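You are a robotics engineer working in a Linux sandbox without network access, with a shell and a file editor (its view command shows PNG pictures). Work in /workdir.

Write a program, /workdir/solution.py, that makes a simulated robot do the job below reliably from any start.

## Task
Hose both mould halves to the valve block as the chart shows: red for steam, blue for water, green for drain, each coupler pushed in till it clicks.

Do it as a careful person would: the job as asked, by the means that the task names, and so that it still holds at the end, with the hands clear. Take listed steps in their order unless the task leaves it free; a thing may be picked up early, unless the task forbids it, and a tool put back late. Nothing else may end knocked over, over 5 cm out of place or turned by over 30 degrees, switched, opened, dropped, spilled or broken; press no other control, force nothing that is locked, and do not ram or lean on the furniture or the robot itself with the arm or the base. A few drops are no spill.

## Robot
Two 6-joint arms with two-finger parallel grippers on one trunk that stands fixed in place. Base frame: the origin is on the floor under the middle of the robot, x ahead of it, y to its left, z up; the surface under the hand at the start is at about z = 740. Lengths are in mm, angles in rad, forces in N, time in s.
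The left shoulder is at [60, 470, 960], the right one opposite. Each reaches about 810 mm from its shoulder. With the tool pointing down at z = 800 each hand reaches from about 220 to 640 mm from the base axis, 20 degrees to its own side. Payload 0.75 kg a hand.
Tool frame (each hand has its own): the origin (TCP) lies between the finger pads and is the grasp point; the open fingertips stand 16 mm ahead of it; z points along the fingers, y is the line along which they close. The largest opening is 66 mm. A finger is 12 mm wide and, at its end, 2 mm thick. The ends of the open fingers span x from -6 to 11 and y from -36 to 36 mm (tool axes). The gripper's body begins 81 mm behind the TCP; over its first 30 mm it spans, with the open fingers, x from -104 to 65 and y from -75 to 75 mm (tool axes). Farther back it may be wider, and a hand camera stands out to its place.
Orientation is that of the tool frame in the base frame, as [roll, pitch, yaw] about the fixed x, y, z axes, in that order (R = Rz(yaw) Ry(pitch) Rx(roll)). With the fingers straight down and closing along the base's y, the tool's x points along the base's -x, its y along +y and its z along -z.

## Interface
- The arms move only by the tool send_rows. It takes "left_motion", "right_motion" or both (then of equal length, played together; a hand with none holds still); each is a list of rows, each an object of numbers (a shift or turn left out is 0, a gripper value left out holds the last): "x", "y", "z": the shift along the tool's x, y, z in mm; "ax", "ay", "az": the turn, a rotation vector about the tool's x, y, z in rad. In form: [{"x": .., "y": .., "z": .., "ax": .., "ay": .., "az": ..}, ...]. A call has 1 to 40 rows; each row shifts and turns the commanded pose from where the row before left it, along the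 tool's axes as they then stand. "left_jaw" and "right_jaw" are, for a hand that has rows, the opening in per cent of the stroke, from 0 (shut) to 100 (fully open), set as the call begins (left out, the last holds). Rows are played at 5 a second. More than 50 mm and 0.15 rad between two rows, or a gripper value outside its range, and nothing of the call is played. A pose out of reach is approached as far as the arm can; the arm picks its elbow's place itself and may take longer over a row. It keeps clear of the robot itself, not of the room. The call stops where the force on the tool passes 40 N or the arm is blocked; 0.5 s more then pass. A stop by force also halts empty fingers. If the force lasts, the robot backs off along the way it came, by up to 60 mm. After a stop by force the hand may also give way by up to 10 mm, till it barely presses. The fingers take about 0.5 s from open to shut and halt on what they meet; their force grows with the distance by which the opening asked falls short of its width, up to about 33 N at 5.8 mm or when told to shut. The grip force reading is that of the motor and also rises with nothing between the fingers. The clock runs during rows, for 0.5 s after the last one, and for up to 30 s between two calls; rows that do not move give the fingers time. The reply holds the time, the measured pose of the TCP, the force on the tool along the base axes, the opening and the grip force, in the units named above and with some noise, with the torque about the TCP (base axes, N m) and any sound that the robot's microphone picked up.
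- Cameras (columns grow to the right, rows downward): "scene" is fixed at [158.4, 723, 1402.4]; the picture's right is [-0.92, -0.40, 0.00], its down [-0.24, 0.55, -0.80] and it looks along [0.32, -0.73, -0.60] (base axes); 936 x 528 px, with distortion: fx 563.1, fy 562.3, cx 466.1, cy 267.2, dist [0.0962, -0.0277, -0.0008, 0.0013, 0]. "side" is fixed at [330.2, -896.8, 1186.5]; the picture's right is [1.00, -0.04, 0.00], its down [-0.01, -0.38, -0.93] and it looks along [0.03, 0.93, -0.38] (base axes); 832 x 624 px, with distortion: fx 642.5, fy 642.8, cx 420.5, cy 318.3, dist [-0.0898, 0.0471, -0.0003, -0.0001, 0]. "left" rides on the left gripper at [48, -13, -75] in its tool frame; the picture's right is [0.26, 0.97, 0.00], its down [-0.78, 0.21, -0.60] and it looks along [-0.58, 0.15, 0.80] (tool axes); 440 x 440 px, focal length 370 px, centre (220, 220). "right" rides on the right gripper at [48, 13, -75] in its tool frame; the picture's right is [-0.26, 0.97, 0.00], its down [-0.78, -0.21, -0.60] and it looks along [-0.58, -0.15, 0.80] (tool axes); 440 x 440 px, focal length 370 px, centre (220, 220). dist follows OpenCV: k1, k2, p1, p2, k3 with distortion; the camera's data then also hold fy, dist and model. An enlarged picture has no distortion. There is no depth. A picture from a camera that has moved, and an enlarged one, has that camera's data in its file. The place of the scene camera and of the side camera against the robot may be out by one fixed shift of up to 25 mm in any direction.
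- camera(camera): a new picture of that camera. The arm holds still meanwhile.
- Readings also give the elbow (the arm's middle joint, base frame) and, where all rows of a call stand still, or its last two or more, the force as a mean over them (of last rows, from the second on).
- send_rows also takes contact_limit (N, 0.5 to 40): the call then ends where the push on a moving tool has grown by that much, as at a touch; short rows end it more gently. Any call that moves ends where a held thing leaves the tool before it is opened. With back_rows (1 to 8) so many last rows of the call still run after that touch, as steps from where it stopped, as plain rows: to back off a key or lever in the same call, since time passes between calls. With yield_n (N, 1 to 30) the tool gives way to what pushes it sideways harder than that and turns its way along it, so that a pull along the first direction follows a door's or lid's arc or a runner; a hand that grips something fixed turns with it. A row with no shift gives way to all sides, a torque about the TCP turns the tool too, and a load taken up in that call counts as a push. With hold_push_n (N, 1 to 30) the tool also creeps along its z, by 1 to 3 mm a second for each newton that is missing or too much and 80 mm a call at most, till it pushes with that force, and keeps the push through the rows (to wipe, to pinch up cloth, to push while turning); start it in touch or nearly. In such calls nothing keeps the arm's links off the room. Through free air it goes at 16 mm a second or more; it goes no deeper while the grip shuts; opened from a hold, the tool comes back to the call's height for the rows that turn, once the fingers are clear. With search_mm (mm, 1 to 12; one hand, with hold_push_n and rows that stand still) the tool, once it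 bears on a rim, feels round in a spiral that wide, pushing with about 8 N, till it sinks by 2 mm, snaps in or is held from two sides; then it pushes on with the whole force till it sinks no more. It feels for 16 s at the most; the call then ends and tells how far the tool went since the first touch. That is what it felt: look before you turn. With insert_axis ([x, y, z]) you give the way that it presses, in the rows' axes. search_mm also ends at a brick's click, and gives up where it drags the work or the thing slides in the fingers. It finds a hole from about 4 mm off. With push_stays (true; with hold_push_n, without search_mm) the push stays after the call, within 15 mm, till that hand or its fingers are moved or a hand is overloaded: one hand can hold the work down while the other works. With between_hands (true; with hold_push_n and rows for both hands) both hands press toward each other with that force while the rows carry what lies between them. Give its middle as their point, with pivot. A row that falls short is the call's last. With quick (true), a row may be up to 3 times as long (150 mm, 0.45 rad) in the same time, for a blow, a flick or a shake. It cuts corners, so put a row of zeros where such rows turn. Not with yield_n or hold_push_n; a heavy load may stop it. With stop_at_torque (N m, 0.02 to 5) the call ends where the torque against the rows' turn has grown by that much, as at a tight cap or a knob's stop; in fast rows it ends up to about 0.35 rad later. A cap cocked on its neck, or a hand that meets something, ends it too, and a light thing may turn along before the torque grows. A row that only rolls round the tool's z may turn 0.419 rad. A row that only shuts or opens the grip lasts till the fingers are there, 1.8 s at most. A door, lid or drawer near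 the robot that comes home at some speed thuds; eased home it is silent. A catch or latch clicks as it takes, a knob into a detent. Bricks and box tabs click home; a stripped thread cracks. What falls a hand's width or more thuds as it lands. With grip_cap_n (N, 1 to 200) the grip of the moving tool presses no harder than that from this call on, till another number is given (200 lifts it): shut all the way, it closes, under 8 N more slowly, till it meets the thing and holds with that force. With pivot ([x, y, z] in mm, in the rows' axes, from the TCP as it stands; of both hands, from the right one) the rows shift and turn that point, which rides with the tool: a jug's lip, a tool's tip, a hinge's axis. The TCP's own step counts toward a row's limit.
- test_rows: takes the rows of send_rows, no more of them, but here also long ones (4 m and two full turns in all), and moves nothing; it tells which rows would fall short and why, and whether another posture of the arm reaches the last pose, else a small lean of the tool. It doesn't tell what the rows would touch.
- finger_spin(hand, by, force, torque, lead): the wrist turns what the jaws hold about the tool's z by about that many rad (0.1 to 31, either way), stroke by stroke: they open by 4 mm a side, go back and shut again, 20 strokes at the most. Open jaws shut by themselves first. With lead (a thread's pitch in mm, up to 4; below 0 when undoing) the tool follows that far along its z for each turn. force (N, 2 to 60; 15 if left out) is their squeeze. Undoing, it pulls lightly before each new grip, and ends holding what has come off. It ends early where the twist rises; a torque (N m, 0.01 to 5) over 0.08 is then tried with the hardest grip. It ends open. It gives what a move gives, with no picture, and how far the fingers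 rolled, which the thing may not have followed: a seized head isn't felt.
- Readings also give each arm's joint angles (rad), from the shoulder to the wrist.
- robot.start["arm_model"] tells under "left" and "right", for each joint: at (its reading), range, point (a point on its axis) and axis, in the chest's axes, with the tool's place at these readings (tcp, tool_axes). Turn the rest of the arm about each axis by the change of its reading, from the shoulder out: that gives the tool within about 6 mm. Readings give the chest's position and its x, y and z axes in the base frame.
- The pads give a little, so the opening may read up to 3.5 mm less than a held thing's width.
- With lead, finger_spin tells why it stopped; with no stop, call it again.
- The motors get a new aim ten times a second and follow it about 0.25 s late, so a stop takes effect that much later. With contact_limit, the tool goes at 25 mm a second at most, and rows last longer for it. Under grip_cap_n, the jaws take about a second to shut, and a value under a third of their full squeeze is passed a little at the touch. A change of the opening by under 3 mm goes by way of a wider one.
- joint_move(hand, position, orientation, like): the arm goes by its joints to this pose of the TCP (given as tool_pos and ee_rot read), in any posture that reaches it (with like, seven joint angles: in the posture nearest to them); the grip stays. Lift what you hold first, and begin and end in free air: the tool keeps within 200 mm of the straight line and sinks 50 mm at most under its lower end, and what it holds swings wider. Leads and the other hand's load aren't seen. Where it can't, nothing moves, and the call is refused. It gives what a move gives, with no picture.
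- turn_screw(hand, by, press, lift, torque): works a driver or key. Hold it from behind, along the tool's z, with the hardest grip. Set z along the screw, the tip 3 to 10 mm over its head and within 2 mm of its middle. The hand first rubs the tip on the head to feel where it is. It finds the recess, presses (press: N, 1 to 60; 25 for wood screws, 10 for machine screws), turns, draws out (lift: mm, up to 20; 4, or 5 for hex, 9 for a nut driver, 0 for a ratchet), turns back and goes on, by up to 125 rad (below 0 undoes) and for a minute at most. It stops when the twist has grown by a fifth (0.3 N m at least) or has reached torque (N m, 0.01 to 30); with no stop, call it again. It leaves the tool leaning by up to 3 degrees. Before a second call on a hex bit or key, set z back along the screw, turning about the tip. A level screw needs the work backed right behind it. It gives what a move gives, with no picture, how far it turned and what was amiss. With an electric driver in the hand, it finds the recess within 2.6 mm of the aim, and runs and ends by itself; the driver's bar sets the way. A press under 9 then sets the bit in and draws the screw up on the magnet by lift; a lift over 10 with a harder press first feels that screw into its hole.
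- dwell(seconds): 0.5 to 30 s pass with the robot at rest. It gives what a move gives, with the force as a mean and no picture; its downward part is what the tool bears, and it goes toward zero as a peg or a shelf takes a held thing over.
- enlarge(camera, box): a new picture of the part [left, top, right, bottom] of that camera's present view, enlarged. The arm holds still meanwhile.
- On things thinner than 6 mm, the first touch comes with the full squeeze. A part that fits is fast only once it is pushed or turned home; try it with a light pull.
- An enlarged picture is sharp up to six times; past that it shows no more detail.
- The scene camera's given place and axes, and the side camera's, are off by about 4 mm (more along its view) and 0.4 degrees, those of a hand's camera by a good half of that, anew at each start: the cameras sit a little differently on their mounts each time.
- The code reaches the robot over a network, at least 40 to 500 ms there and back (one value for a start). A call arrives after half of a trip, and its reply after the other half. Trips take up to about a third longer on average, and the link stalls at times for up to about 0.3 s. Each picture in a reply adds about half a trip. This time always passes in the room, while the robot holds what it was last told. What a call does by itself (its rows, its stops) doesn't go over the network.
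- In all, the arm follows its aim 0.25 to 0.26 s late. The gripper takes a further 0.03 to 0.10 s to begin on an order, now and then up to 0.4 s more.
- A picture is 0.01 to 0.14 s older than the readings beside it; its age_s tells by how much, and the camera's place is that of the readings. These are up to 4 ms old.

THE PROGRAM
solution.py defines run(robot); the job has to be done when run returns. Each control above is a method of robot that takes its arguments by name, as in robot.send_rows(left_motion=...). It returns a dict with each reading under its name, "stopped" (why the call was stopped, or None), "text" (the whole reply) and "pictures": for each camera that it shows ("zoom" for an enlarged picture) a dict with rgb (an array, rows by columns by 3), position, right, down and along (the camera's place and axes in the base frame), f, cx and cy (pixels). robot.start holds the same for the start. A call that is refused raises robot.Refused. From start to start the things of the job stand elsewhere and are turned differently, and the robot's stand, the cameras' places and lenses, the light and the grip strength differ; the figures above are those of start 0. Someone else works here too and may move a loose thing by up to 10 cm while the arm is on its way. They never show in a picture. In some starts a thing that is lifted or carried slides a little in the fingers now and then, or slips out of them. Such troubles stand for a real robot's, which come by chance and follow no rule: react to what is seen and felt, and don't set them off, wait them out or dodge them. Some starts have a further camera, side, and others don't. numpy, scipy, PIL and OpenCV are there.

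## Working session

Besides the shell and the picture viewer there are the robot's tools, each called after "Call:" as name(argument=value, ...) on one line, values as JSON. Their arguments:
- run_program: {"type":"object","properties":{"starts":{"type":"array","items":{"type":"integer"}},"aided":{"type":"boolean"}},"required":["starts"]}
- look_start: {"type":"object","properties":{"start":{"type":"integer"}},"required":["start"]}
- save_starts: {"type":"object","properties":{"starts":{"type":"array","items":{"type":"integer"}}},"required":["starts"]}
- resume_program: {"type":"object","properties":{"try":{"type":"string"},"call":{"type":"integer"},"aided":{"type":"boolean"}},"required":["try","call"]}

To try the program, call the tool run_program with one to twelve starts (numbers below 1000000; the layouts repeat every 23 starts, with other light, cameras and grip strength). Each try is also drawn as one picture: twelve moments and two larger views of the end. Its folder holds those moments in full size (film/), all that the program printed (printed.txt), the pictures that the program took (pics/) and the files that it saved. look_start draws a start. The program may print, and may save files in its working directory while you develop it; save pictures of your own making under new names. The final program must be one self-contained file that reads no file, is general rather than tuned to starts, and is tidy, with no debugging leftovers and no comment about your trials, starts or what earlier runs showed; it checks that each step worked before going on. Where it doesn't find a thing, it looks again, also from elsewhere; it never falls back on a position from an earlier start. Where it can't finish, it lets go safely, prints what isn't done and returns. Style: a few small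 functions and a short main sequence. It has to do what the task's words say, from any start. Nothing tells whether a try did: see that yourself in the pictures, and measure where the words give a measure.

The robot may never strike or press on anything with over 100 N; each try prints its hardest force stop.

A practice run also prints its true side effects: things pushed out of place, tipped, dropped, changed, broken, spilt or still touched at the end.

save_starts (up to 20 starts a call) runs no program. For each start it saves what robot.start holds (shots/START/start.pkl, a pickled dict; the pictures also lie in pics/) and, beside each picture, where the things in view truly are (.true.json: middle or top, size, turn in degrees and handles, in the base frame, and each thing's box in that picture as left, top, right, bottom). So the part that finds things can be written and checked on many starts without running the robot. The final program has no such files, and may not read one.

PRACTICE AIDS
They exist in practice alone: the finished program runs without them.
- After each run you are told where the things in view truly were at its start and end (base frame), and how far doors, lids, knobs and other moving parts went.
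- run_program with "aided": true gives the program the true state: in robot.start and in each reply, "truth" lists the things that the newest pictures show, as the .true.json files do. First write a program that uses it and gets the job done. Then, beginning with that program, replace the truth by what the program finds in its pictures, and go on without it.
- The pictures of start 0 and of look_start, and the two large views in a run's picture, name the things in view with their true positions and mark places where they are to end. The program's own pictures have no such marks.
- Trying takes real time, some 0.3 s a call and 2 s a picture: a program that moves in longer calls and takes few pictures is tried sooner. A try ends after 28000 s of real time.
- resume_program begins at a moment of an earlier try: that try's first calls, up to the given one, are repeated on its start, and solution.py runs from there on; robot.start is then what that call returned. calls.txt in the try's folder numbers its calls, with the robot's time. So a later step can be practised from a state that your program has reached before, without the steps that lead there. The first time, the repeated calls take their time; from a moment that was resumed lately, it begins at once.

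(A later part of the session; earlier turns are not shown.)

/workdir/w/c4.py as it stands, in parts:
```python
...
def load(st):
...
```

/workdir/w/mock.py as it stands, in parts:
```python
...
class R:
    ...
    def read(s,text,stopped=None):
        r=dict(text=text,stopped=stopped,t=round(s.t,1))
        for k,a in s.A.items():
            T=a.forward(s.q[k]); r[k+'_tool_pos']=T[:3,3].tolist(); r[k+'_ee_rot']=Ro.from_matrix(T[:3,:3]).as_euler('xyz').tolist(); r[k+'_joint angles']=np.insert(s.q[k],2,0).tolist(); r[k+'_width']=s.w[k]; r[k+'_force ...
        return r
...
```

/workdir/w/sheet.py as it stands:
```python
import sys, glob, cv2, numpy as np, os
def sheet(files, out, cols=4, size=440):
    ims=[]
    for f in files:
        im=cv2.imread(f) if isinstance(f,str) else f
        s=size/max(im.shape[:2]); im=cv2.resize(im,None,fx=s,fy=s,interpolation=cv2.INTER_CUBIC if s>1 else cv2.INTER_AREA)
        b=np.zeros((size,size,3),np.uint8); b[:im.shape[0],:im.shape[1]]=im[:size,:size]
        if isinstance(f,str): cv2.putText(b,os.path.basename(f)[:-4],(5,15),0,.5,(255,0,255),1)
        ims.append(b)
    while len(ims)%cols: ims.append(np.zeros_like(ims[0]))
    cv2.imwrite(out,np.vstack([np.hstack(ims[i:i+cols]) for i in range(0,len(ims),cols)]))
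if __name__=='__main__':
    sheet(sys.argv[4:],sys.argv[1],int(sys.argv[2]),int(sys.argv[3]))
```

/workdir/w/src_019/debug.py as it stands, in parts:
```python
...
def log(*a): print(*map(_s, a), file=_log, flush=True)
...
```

```bash
cd /workdir && python3 w/sheet.py w/s.jpg 5 380 runs/019_start0/k0{80,81,82,83,89,90,91,92,93,94,95,96,97,98,99}_*.jpg runs/019_start0/k1{00,01,02,03,04,05,06,07,08,09}_*.jpg; grep -n -A26 "^PIC 95 " runs/019_start0/log.txt | cut -c1-210
```

```text
922:PIC 95 over
923-PLAN left 5 <G [434.  113.9 749.5] [0.95, -0.32, 0.0] q0.68> 0.35 [0, 0.15, -0.15, 0.30, -0.30] True 0.62
924-STATE True True 0.19 [-82.11 135.11 749.5 ] False 1
925-l t 505.80 at [360.3 113.  991.7] lag [ 4 -1  1 -4 -2  3] F [-9.5  9.5 -4.1] w 65.80
926-   off [ 0.7 -0.7 -4.9] [0.4 0.6 0. ]
927-PIC 96 hose
928-HOSE GRIP left 0.34 [357.38 148.6  757.5 ] [ 0.  0. -1.] 63.00
929-l t 507.60 at [360.5 147.2 807.6] lag [  1   4  26 -13 -19  10] F [ 1.3 -1.2  2.5] w 25.70
930-   off [ 3.1 -1.4  5.1] [-0.3 -0.2 -0.2]
931-l t 508.40 at [356.4 150.1 781.8] lag [  8   9  13 -12  -5  14] F [ 1.4 -1.   2.6] w 25.70
932-   off [-1.   1.5 -0.7] [-0.2 -0.2 -0.3]
933-l t 509.60 at [355.9 148.9 759. ] lag [  6  13  -1  -5 -13  11] F [-3.6  6.1  4.5] w 25.90
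934-   off [-1.5  0.3  1.5] [0.2 0.2 0.2]
935-l t 510.80 at [356.9 148.2 757.8] lag [ 5 10 -1 -1 -5  9] F [0.7 3.2 4.2] w 7.70
936-hose colour 1.00 1.00
937-PIC 97 gripped
938-l t 511.90 at [347.3 150.4 784.8] lag [ 49 -10  43  16   7  16] F [19.6 -8.5 -3.5] w 7.50
939-   off [24.9  1.6  7.3] [-1.4 -2.2  1.5]
940-l t 513.40 at [356.8 156.2 838.6] lag [106 -35  43  57  79   8] F [ 3.3  1.  -3.5] w 7.00 stopped in row 3 (left hand): the force on the tool passed its limit at 42 N (the readings are from after the stop);
941-RESYNC
942-   off [34.4  7.3 -5.4] [-1.3 -3.6  2.3]
943-l t 514.40 at [353.6 157.1 816.6] lag [  1   6   3 -10  -2  10] F [ 3.6 -1.4  0.2] w 7.00
944-   off [-3.1  0.9 -3.4] [ 0.2  0.5 -0.3]
945-l t 516.10 at [345.8 155.1 883.4] lag [ -6 -23 -13  -8   5  -9] F [-0.7  0.7 -3.2] w 30.00
946-   off [-5.9 -2.6 -6.6] [0.2 1.1 0.1]
947-FAILED [5] the move was stopped: stopped in row 3 (left hand): the force on the tool passed its limit at 42 N (the readings are from after the stop); the commanded pose is now the measured one
948-l t 517.30 at [306.  149.9 949. ] lag [ -2 -10 -27 -10  11   1] F [ 0.2  1.3 -4.8] w 66.00
```

View /workdir/w/s.jpg

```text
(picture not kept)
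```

```bash
cd /workdir && python3 w/sheet.py w/s.jpg 5 380 runs/019_start12/k1{05,06,10,11,12,16,17,18,24,25,26,33,34,35,51}_*.jpg runs/019_start8/k1{21,22,27,28,34,35,41,42,43,69}_*.jpg; python3 w/sheet.py w/s2.jpg 5 380 runs/019_start3/k0{17,18,19,21,22,26,27,28,30,31,32,38,46,51,52,53,55,56,59,69}_*.jpg
```

```text
(no output)
```

View /workdir/w/s.jpg

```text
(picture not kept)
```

View /workdir/w/s2.jpg

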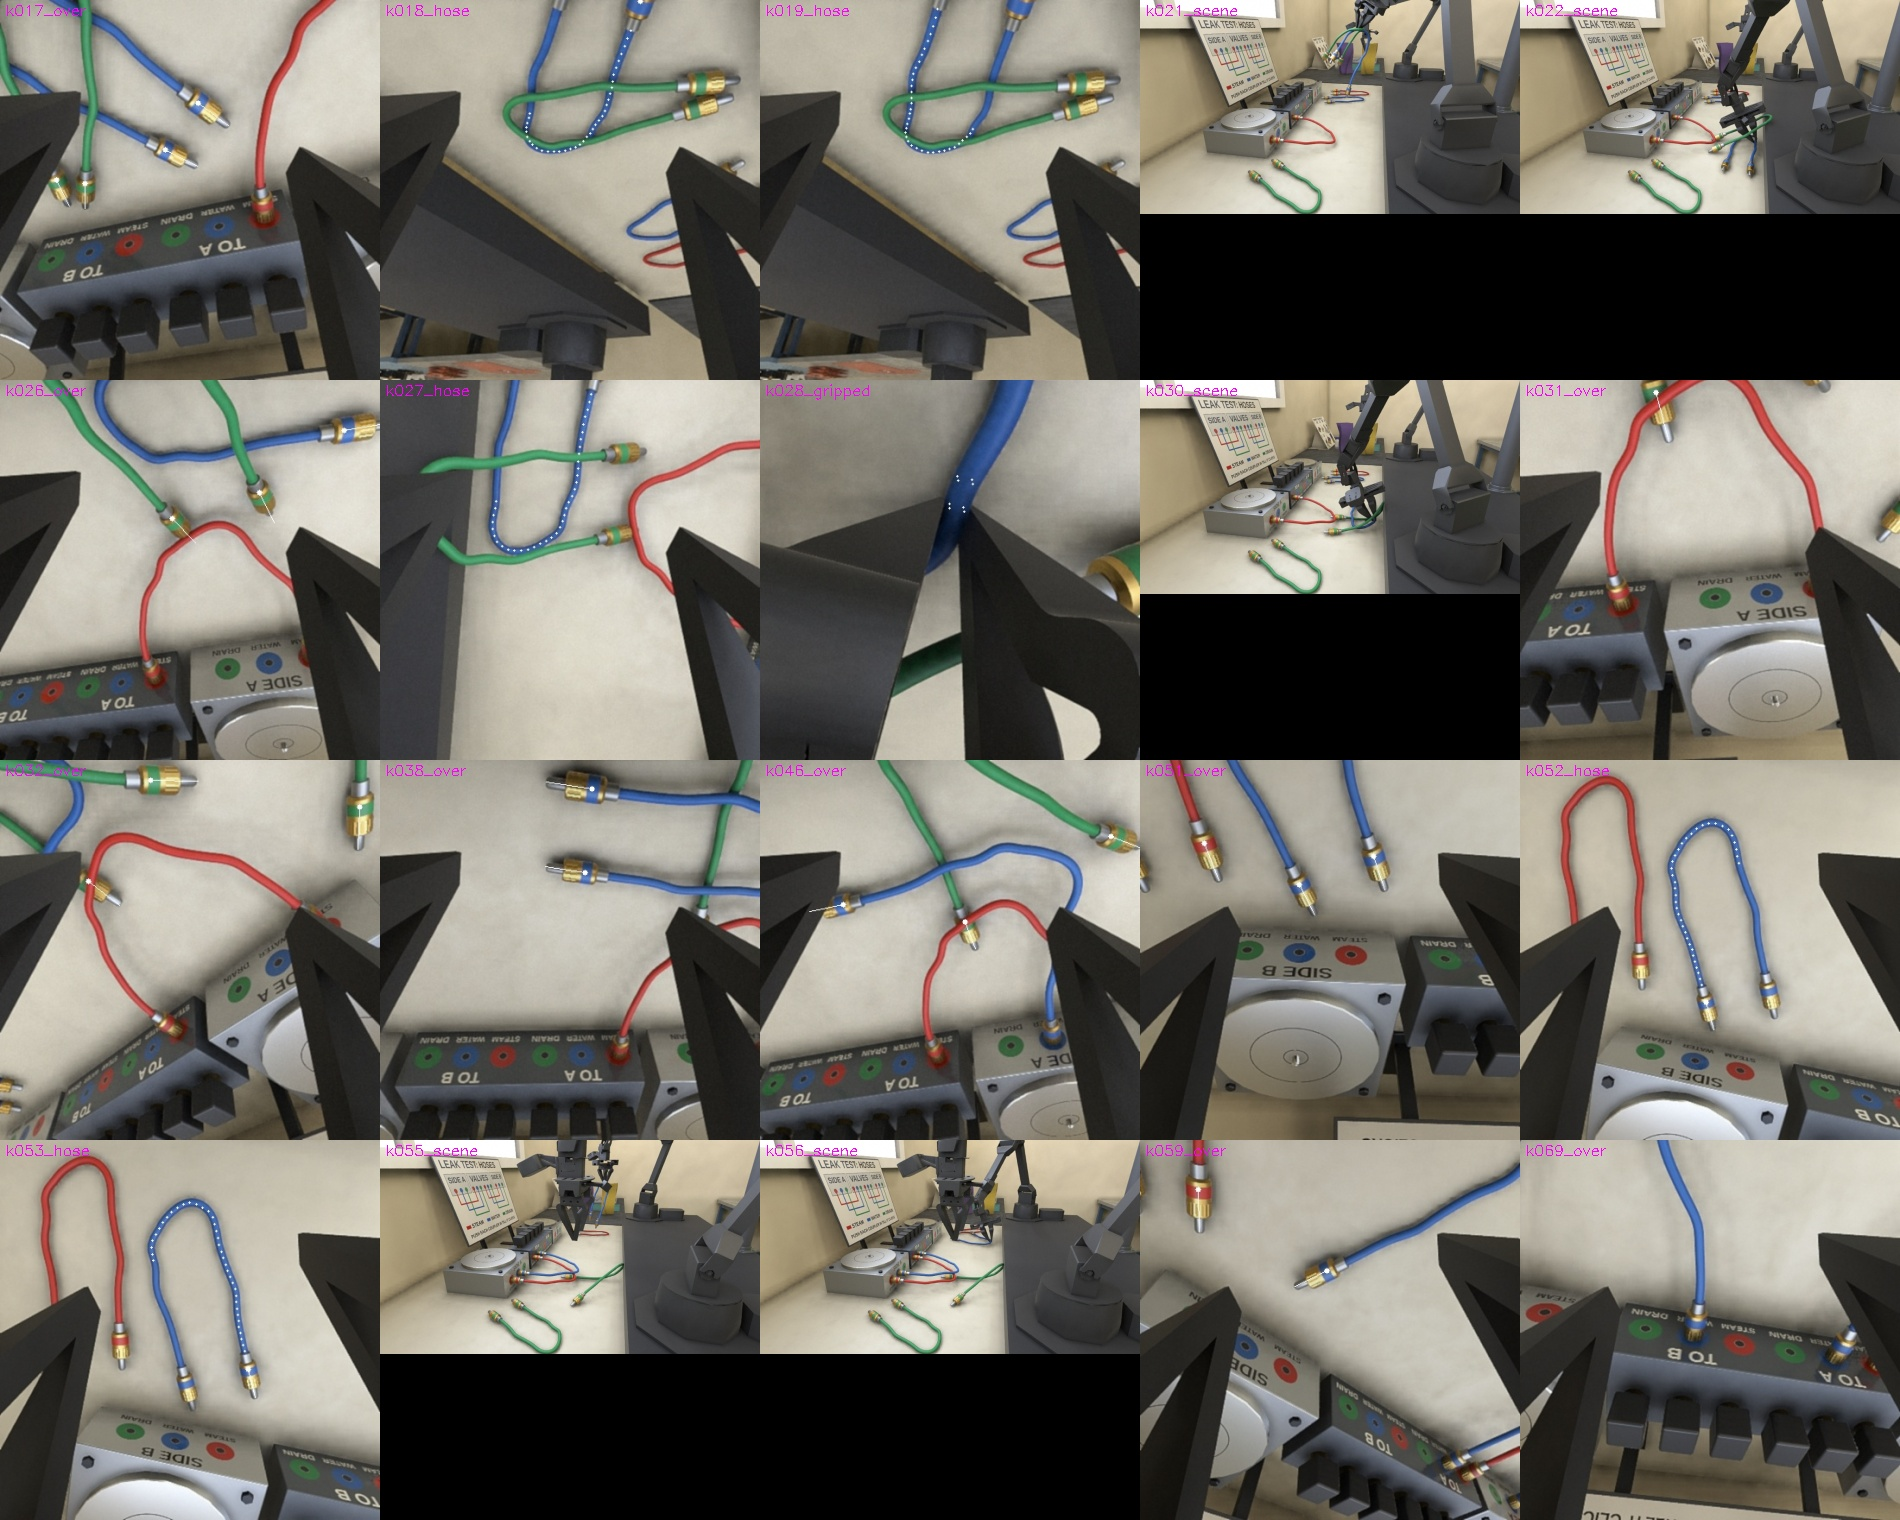

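```bash
cd /workdir && for s in 0 1 2 3 5 6 8 10 12; do grep -B8 "FAILED.*did not close" runs/019_start$s/log.txt | grep -E "^. t.* w |hose colour" | python3 -c "
import sys,re
L=sys.stdin.read().split('\n')
print('$s',[(re.search(r'at \[ *\S+ +\S+ +(\S+)',L[i-1])[1][:5],L[i-1].split(' w ')[1][:4],l[12:]) for i,l in enumerate(L) if l.startswith('hose')])"; done; grep -h -A1 -E "^STATE True" runs/019_start*/log.txt | grep STATE | awk '{print $4}' | sort -n | uniq -c | tr '\n' ';'
```

```text
0 [('756.6', '5.70', '0.22 0.78')]
1 [('756.7', '4.80', '0.94 0.94')]
2 [('756.4', '3.40', '1.00 1.00'), ('756.8', '3.40', '1.00 1.00')]
3 [('756.1', '4.70', '0.17 0.17')]
5 [('756.4', '4.90', '1.00 1.00'), ('758.4', '7.20', '0.39 0.83'), ('756.1', '6.50', '0.39 0.89')]
6 [('757.4', '3.80', '0.61 0.61'), ('755.6', '3.50', '0.61 0.61'), ('758.3', '4.10', '0.50 0.50'), ('756.1', '4.10', '0.83 0.83'), ('756.7', '2.90', '0.11 0.11'), ('756.1', '5.50', '0.28 0.89'), ('757.2', '3.20', '0.17 0.17')]
8 [('759.3', '5.00', '0.50 0.50'), ('755.', '0.00', '0.00 0.00'), ('755.8', '0.00', '0.00 0.00'), ('760.1', '0.00', '0.06 0.06'), ('759.5', '0.00', '0.00 0.00'), ('756.3', '3.50', '1.00 1.00')]
10 [('764.8', '0.00', '0.22 0.22')]
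12 [('757.8', '3.60', '0.33 0.33'), ('757.4', '4.80', '0.94 0.94'), ('757.5', '3.20', '0.61 0.61'), ('760.5', '4.40', '0.94 0.94'), ('757.7', '3.20', '0.56 0.56'), ('757.9', '3.20', '1.00 1.00'), ('758.', '3.20', '0.89 0.89'), ('757.5', '3.60', '0.72 0.72'), ('757.6', '3.60', '1.00 1.00')]
    100 0.00;      7 0.01;      3 0.02;      2 0.03;      2 0.04;      1 0.05;      2 0.06;      2 0.07;      4 0.08;      6 0.11;      2 0.12;      6 0.14;      3 0.15;      6 0.16;     12 0.17;      3 0.18;      5 0.19;      9 0.20;      5 0.21;      7 0.22;      3 0.23;      2 0.24;      1 0.25;      1 0.43;
```

```bash
cd /workdir && python3 - <<'EOF'
import re,glob
# direct picks: mess, position, outcome
rows=[]
for d in sorted(glob.glob('runs/019_start*')):
    L=open(d+'/log.txt').read().split('\n')
    for i,l in enumerate(L):
        if l.startswith('STATE'):
            j=i+1; out=None; way=''; n=0
            while j<len(L) and not L[j].startswith('STATE'):
                x=L[j]
                if x.startswith('HOSE GRIP'): out='lay'; break
                if x.startswith('way in'): way=x[7:]
                if x.startswith('find held') and not out: out='ok'
                if x.startswith('FAILED') and not out: out=x[7:50]
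                j+=1
            w=l.split(); port=L[i-1].split()[2]
            if out!='lay' and (out!='ok' or float(w[3])>.1): print(d[9:],port,w[3],l[l.index('['):l.index(']')-6],out,'|',way)
EOF
```

```text
start0 7 0.11 [-157.65 -310.65   ok | 0.00 4.00 [3.1  2.53 0.  ] 0.00 0.01 0.00
start0 5 0.19 [-74.29 134.99  [5] the fingers closed on 11 mm, which is n | 0.00 4.00 [1.51 3.7  0.  ] 0.22 0.03 0.00
start0 6 0.11 [-105.54 -220.67   ok | 0.00 4.00 [0. 0. 0.] 0.06 0.01 0.01
start1 5 0.20 [-82.14  97.19  ok | 0.00 4.00 [-4.19  7.9  -0.07] 0.15 0.04 0.00
start10 5 0.21 [-88.39  97.72  ok | 0.00 4.00 [16.55  6.78 -0.49] 0.13 0.12 0.00
start12 7 0.01 [-193.27 -341.26   [7, 10] the fingers closed on 11 mm, which  | 0.00 4.00 [-1.38 16.43 -0.04] 0.11 0.13 0.01
start12 5 0.11 [-115.79  113.57   ok | 0.00 4.00 [0. 0. 0.] 0.16 0.00 0.00
start12 6 0.14 [-109.62 -126.39   ok | 0.00 4.00 [-0.51  3.97  0.  ] 0.23 0.08 0.00
start12 9 0.12 [-116.3  -213.91   [9] something is in the way of the fingers | 0.15 4.00 [26.28 18.26  0.  ] 0.16 0.22 0.01
start12 9 0.10 [-119.19 -212.48   [9] something is in the way of the fingers | 0.15 4.00 [19.01 21.96  2.1 ] 0.17 0.25 0.02
start12 9 0.13 [-123.09 -211.16   [9] something is in the way of the fingers | 0.15 4.00 [20.86 25.49  1.8 ] 0.17 0.22 0.00
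start12 9 0.11 [-121.76 -210.95   ok | 0.00 4.00 [ 4.55 21.8   4.01] 0.17 0.23 0.05
start2 5 0.11 [-111.8   221.72   ok | 0.00 4.00 [ 1.66 -3.64  0.  ] 0.06 0.02 0.00
start2 9 0.16 [-126.63 -215.17   ok | 0.00 -2.00 [26.54 17.88  0.  ] 0.15 0.26 0.00
start3 5 0.22 [-72.56  94.17  ok | 0.00 4.00 [4.34 6.72 0.  ] 0.12 0.07 0.00
start4 9 0.17 [-106.84 -224.02   ok | 0.00 4.00 [13.81 21.14  1.59] 0.19 0.28 0.00
start5 11 0.20 [-119.27 -115.16   ok | 0.30 4.00 [0. 0. 0.] 0.11 0.00 0.00
start5 5 0.03 [-110.09  112.5    [2, 5] something is in the way of the finge | 0.00 4.00 [-0.65 -3.95  0.  ] 0.06 0.03 0.00
start5 2 0.18 [-132.54  114.29   [2, 5] the fingers closed on 23 mm, which i | 0.00 4.00 [0. 0. 0.] 0.16 0.00 0.00
start5 5 0.14 [-119.97  159.07   ok | -0.15 4.00 [1.48 3.72 0.  ] 0.12 0.00 0.00
start5 9 0.14 [-142.44 -233.04   ok | 0.00 8.00 [7.18 3.54 0.  ] 0.13 0.12 0.05
start6 0 0.11 [-170.86  286.75   ok | 0.00 4.00 [0. 0. 0.] 0.00 0.00 0.00
start6 11 0.17 [-133.46 -124.37   [8, 11] the fingers closed on 14 mm, which  | 0.00 4.00 [0. 0. 0.] 0.18 0.00 0.00
start6 11 0.15 [-122.42 -114.69   ok | 0.00 4.00 [ 2.24 -3.32  0.  ] 0.20 0.01 0.00
start6 2 0.23 [-126.11  214.62   ok | 0.00 -2.00 [ 18.75 -22.21   1.76] 0.17 0.30 0.00
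start6 6 0.21 [-111.57 -232.33   [6, 9] the fingers closed on 0 mm, which is | 0.00 4.00 [ 5.69 10.56  0.  ] 0.21 0.29 0.01
start6 6 0.17 [ -75.31 -134.74   [6] the fingers closed on 0 mm, which is no | 0.00 4.00 [10.62 -3.9  -0.  ] 0.22 0.02 0.00
start6 6 0.00 [ -61.37 -144.54   [6] the move was stopped: stopped in row 2  | 0.00 8.00 [-6.32 -9.19  1.89] 0.00 0.00 0.00
start6 6 0.18 [-71.21 -83.46  [6] something is in the way of the fingers | -0.15 4.00 [  3.37 -21.27   0.01] 0.22 0.37 0.00
start7 9 0.11 [-121.52 -164.28   ok | 0.00 4.00 [0. 0. 0.] 0.14 0.00 0.00
start8 5 0.12 [-158.67  139.79   ok | 0.00 4.00 [ 4.24 31.92 -1.7 ] 0.11 0.22 0.02
start8 2 0.06 [-119.48  163.07   [2] the coupler is not where it was | 
start8 2 0.00 [-109.49  160.71   [2] the coupler is not where it was | 
start8 9 0.17 [-108.12 -226.17   [9] something is in the way of the fingers | 0.00 4.00 [14.22 20.87  1.47] 0.19 0.29 0.00
start8 9 0.20 [-107.83 -227.42   [9] something is in the way of the fingers | 0.15 4.00 [13.91 21.08  1.53] 0.18 0.26 0.02
start8 9 0.14 [-103.59 -224.26   ok | 0.00 4.00 [23.44  9.39 -1.55] 0.14 0.23 0.01
```

```bash
cd /workdir && python3 w/sheet.py w/s.jpg 5 380 runs/019_start8/k{079,080,081,088,095,100,101,103,104,174}_*.jpg runs/019_start6/k{056,057,061,063,064,071,091,096,104,137,145,153,164,169,177}_*.jpg; grep -A3 "^PIC 100 " runs/019_start8/log.txt | cut -c1-200; grep  -B2 "^PIC 101 " runs/019_start8/log.txt | cut -c1-200
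```

```text
PIC 100 over
PLAN left 2 <G [451.  296.7 749.5] [-0.07, 1.0, 0.0] q0.81> 0.35 [0, 0.15, -0.15, 0.30, -0.30] True 0.13
STATE True True 0.06 [-119.48  163.07  749.5 ] True 1
l t 621.40 at [454.6 270.3 819.6] lag [  6  -5  10  -9 -10   9] F [-6.5  4.8  2. ] w 65.80
   off [ 2.  -3.5 -3.7] [ 0.1  0.3 -0.3]
close <G [451.  296.7 749.5] [-0.07, 1.0, 0.0] q0.81> None
PIC 101 close
```

View /workdir/w/s.jpg

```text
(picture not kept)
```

```bash
cd /workdir && for s in 1 4 7 8; do echo "== $s"; grep -B4 -A4 "^RESYNC" runs/019_start$s/log.txt | grep -v "^   off" | cut -c1-215 | awk -v RS='--\n' '!/passed its limit/'; done; grep -B5 "TROUBLE.*has slid" runs/019_start{4,7}/log.txt | cut -c1-220; python3 - <<'EOF'
import json,glob
for s in range(23):
    t=json.load(open(glob.glob('/workdir/shots/%d/pics/*scene*.true.json'%s)[0]))
    if s==0: print(str(t)[:600])
    break
EOF
```

```text
== 1
   tip [ 4.38 -0.81 -0.37] angle [-0.02  0.18]
PUSH 15.00 0.00
r t 643.00 at [542.6  -3.5 787.8] lag [-72  -4 -27 -28   9   6] F [-3.6 10.1 -1.3] w 16.60
RESYNC
   tip [10.35 -1.86  1.42] angle [0.4  1.16]
PUSH 22.00 0.00
r t 644.50 at [548.8  -3.3 787.6] lag [-101    3  -24  -30    9    3] F [-1.  -2.9 -7.4] w 16.60 heard: snap stopped in row 5 (right hand): the arm was blocked; the commanded pose is now the measured one
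RESYNC
   tip [16.64 -1.45  1.42] angle [0.54 1.5 ]
r t 645.30 at [548.8  -3.2 787.7] lag [-1 -1  2  3 -2 -3] F [ 1.8 -1.4 -5.6] w 16.60
DONE 6
r t 647.70 at [530.1 -14.7 886.6] lag [ -2 -15 -11   9 -20 -16] F [ 0.2 -0.6 -4.3] w 30.40

== 4
   tip [ 1.1   0.95 -0.77] angle [-0.12 -0.43]
PUSH 15.00 0.00
r t 373.30 at [544.9   6.1 784.6] lag [-70  11 -36 -24  -3   7] F [-11.1   0.    1.8] w 17.50
RESYNC
   tip [ 9.64 -1.82  0.7 ] angle [-0.08  0.28]
PUSH 22.00 0.00
r t 374.80 at [553.6   6.2 785.3] lag [-97   3 -21 -46  19  16] F [ 1.3  0.7 -7.5] w 17.30 heard: snap stopped in row 5 (right hand): the arm was blocked; the commanded pose is now the measured one
RESYNC
   tip [18.39 -1.56  1.99] angle [-0.06  1.34]
r t 375.50 at [553.6   6.2 785.3] lag [-1  1 -2  6  2 -2] F [ 6.1  4.7 -7.4] w 17.30
DONE 8
r t 377.80 at [537.8 -11.  887.1] lag [ -4 -13 -12   6 -14  -3] F [ 0.7 -0.7 -5. ] w 30.50

l t 589.10 at [469.9 -51.9 795.6] lag [  6 -38  71   5 -50   1] F [-10.8  15.2   1.9] w 2.20
l t 589.90 at [469.  -55.6 790.5] lag [  6 -34  73  14 -43  -5] F [ 2.4 -2.9  2.5] w 2.20
RESYNC
l t 591.10 at [466.3 -54.1 786.7] lag [  0  -5   1  -5 -11   1] F [-12.2  14.2   2.7] w 26.20
above <R [466.8 -61.7 752.4] [0.97, -0.14, -0.19] q0.70> <R [467.  -61.8 752.3] [0.97, -0.14, -0.19] q0.79>
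PIC 106 above

== 7
l t 201.10 at [423.5  11.2 762.7] lag [  9 -11  28  14 -22  -3] F [0.5 0.  4.9] w 5.90
hose colour 0.67 0.67
PIC 30 gripped
l t 203.40 at [418.7  15.6 775.3] lag [ -4 -31  23  15 -22 -11] F [-8.1  8.7  1.4] w 0.00 stopped in row 2 (left hand): the held thing left the tool; the commanded pose is now the measured one
RESYNC
l t 205.50 at [417.2  25.1 881.7] lag [ -7  -2 -49   3  32   6] F [ 1.  -1.4 -3.6] w 30.00
FAILED [1, 4] the move was stopped: stopped in row 2 (left hand): the held thing left the tool; the commanded pose is now the measured one

== 8
close <R [477.  -40.6 749.5] [1.0, -0.09, 0.0] q0.77> <R [474.7 -40.3 753.4] [0.97, -0.04, -0.22] q0.67>
PIC 123 close
way in -0.15 4.00 [0. 0. 0.] 0.00 0.00 0.00
l t 748.30 at [472.4 -27.5 807.6] lag [  0 -49  91   8 -59  -9] F [-1.1  1.4  1.6] w 1.20
RESYNC
l t 749.20 at [469.1 -34.5 793.7] lag [ 6  0 15 -6  0 10] F [ 2.4 -2.5  1.6] w 1.20
l t 750.10 at [467.6 -30.2 777.7] lag [  5  10 -15  -7  19  17] F [ 3.5 -3.8  0.6] w 1.20

runs/019_start4/log.txt-l t 541.90 at [467.2 -21.5 782.6] lag [ 20 -52  46  12 -21   9] F [ 14.5 -15.9  -5.4] w 16.60
runs/019_start4/log.txt-   off [12.2  8.1 -7.4] [ 0.5 -0.3  1. ]
runs/019_start4/log.txt-find held <R [ 0.6  1.7 14.4] [-0.96, -0.0, 0.27] q0.68> was <R [ 3.4  0.  10.1] [-0.94, 0.0, 0.35] q0.78> covered 0.00 0.76
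runs/019_start4/log.txt-PIC 97 lifted
runs/019_start4/log.txt-   grip -1.15 14.12
runs/019_start4/log.txt:TROUBLE the coupler has slid in the fingers
--
runs/019_start7/log.txt-r t 819.70 at [473.4 -71.9 787.4] lag [ -7   8  -6 -12  -5   2] F [-8.7 -8.6  1.3] w 16.80
runs/019_start7/log.txt-   off [-0.7  2.  -1.7] [0.3 0.4 0.1]
runs/019_start7/log.txt-find held <R [12.1 -0.3  5.3] [-0.96, 0.02, 0.29] q0.64> was <R [11.6 -0.4  5.3] [-0.94, 0.01, 0.35] q0.59> covered 0.00 0.90
runs/019_start7/log.txt-PIC 123 port
runs/019_start7/log.txt-   grip 12.36 8.88
runs/019_start7/log.txt:TROUBLE the coupler has slid in the fingers
{'time_s': 0.0, 'things': [{'name': 'green hose', 'centre': [367.0, 251.0, 752.0], 'corners': [[298.0, 214.0, 746.0], [353.0, 192.0, 761.0], [449.0, 297.0, 753.0], [410.0, 334.0, 749.0]], 'top_z': 761.0, 'box': [393, 376, 519, 449]}, {'name': 'green coupler', 'centre': [428.0, 351.0, 749.0], 'size': [19.0, 19.0, 55.0], 'yaw': -47.0, 'tilt': 90, 'foot_top_z': [738.0, 761.0], 'box': [364, 442, 407, 463]}, {'name': 'green coupler', 'centre': [466.0, 316.0, 750.0], 'size': [19.0, 19.0, 55.0], 'yaw': -40.0, 'tilt': 84, 'foot_top_z': [735.0, 765.0], 'box': [355, 410, 396, 432]}, {'name': 'red hose',
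```

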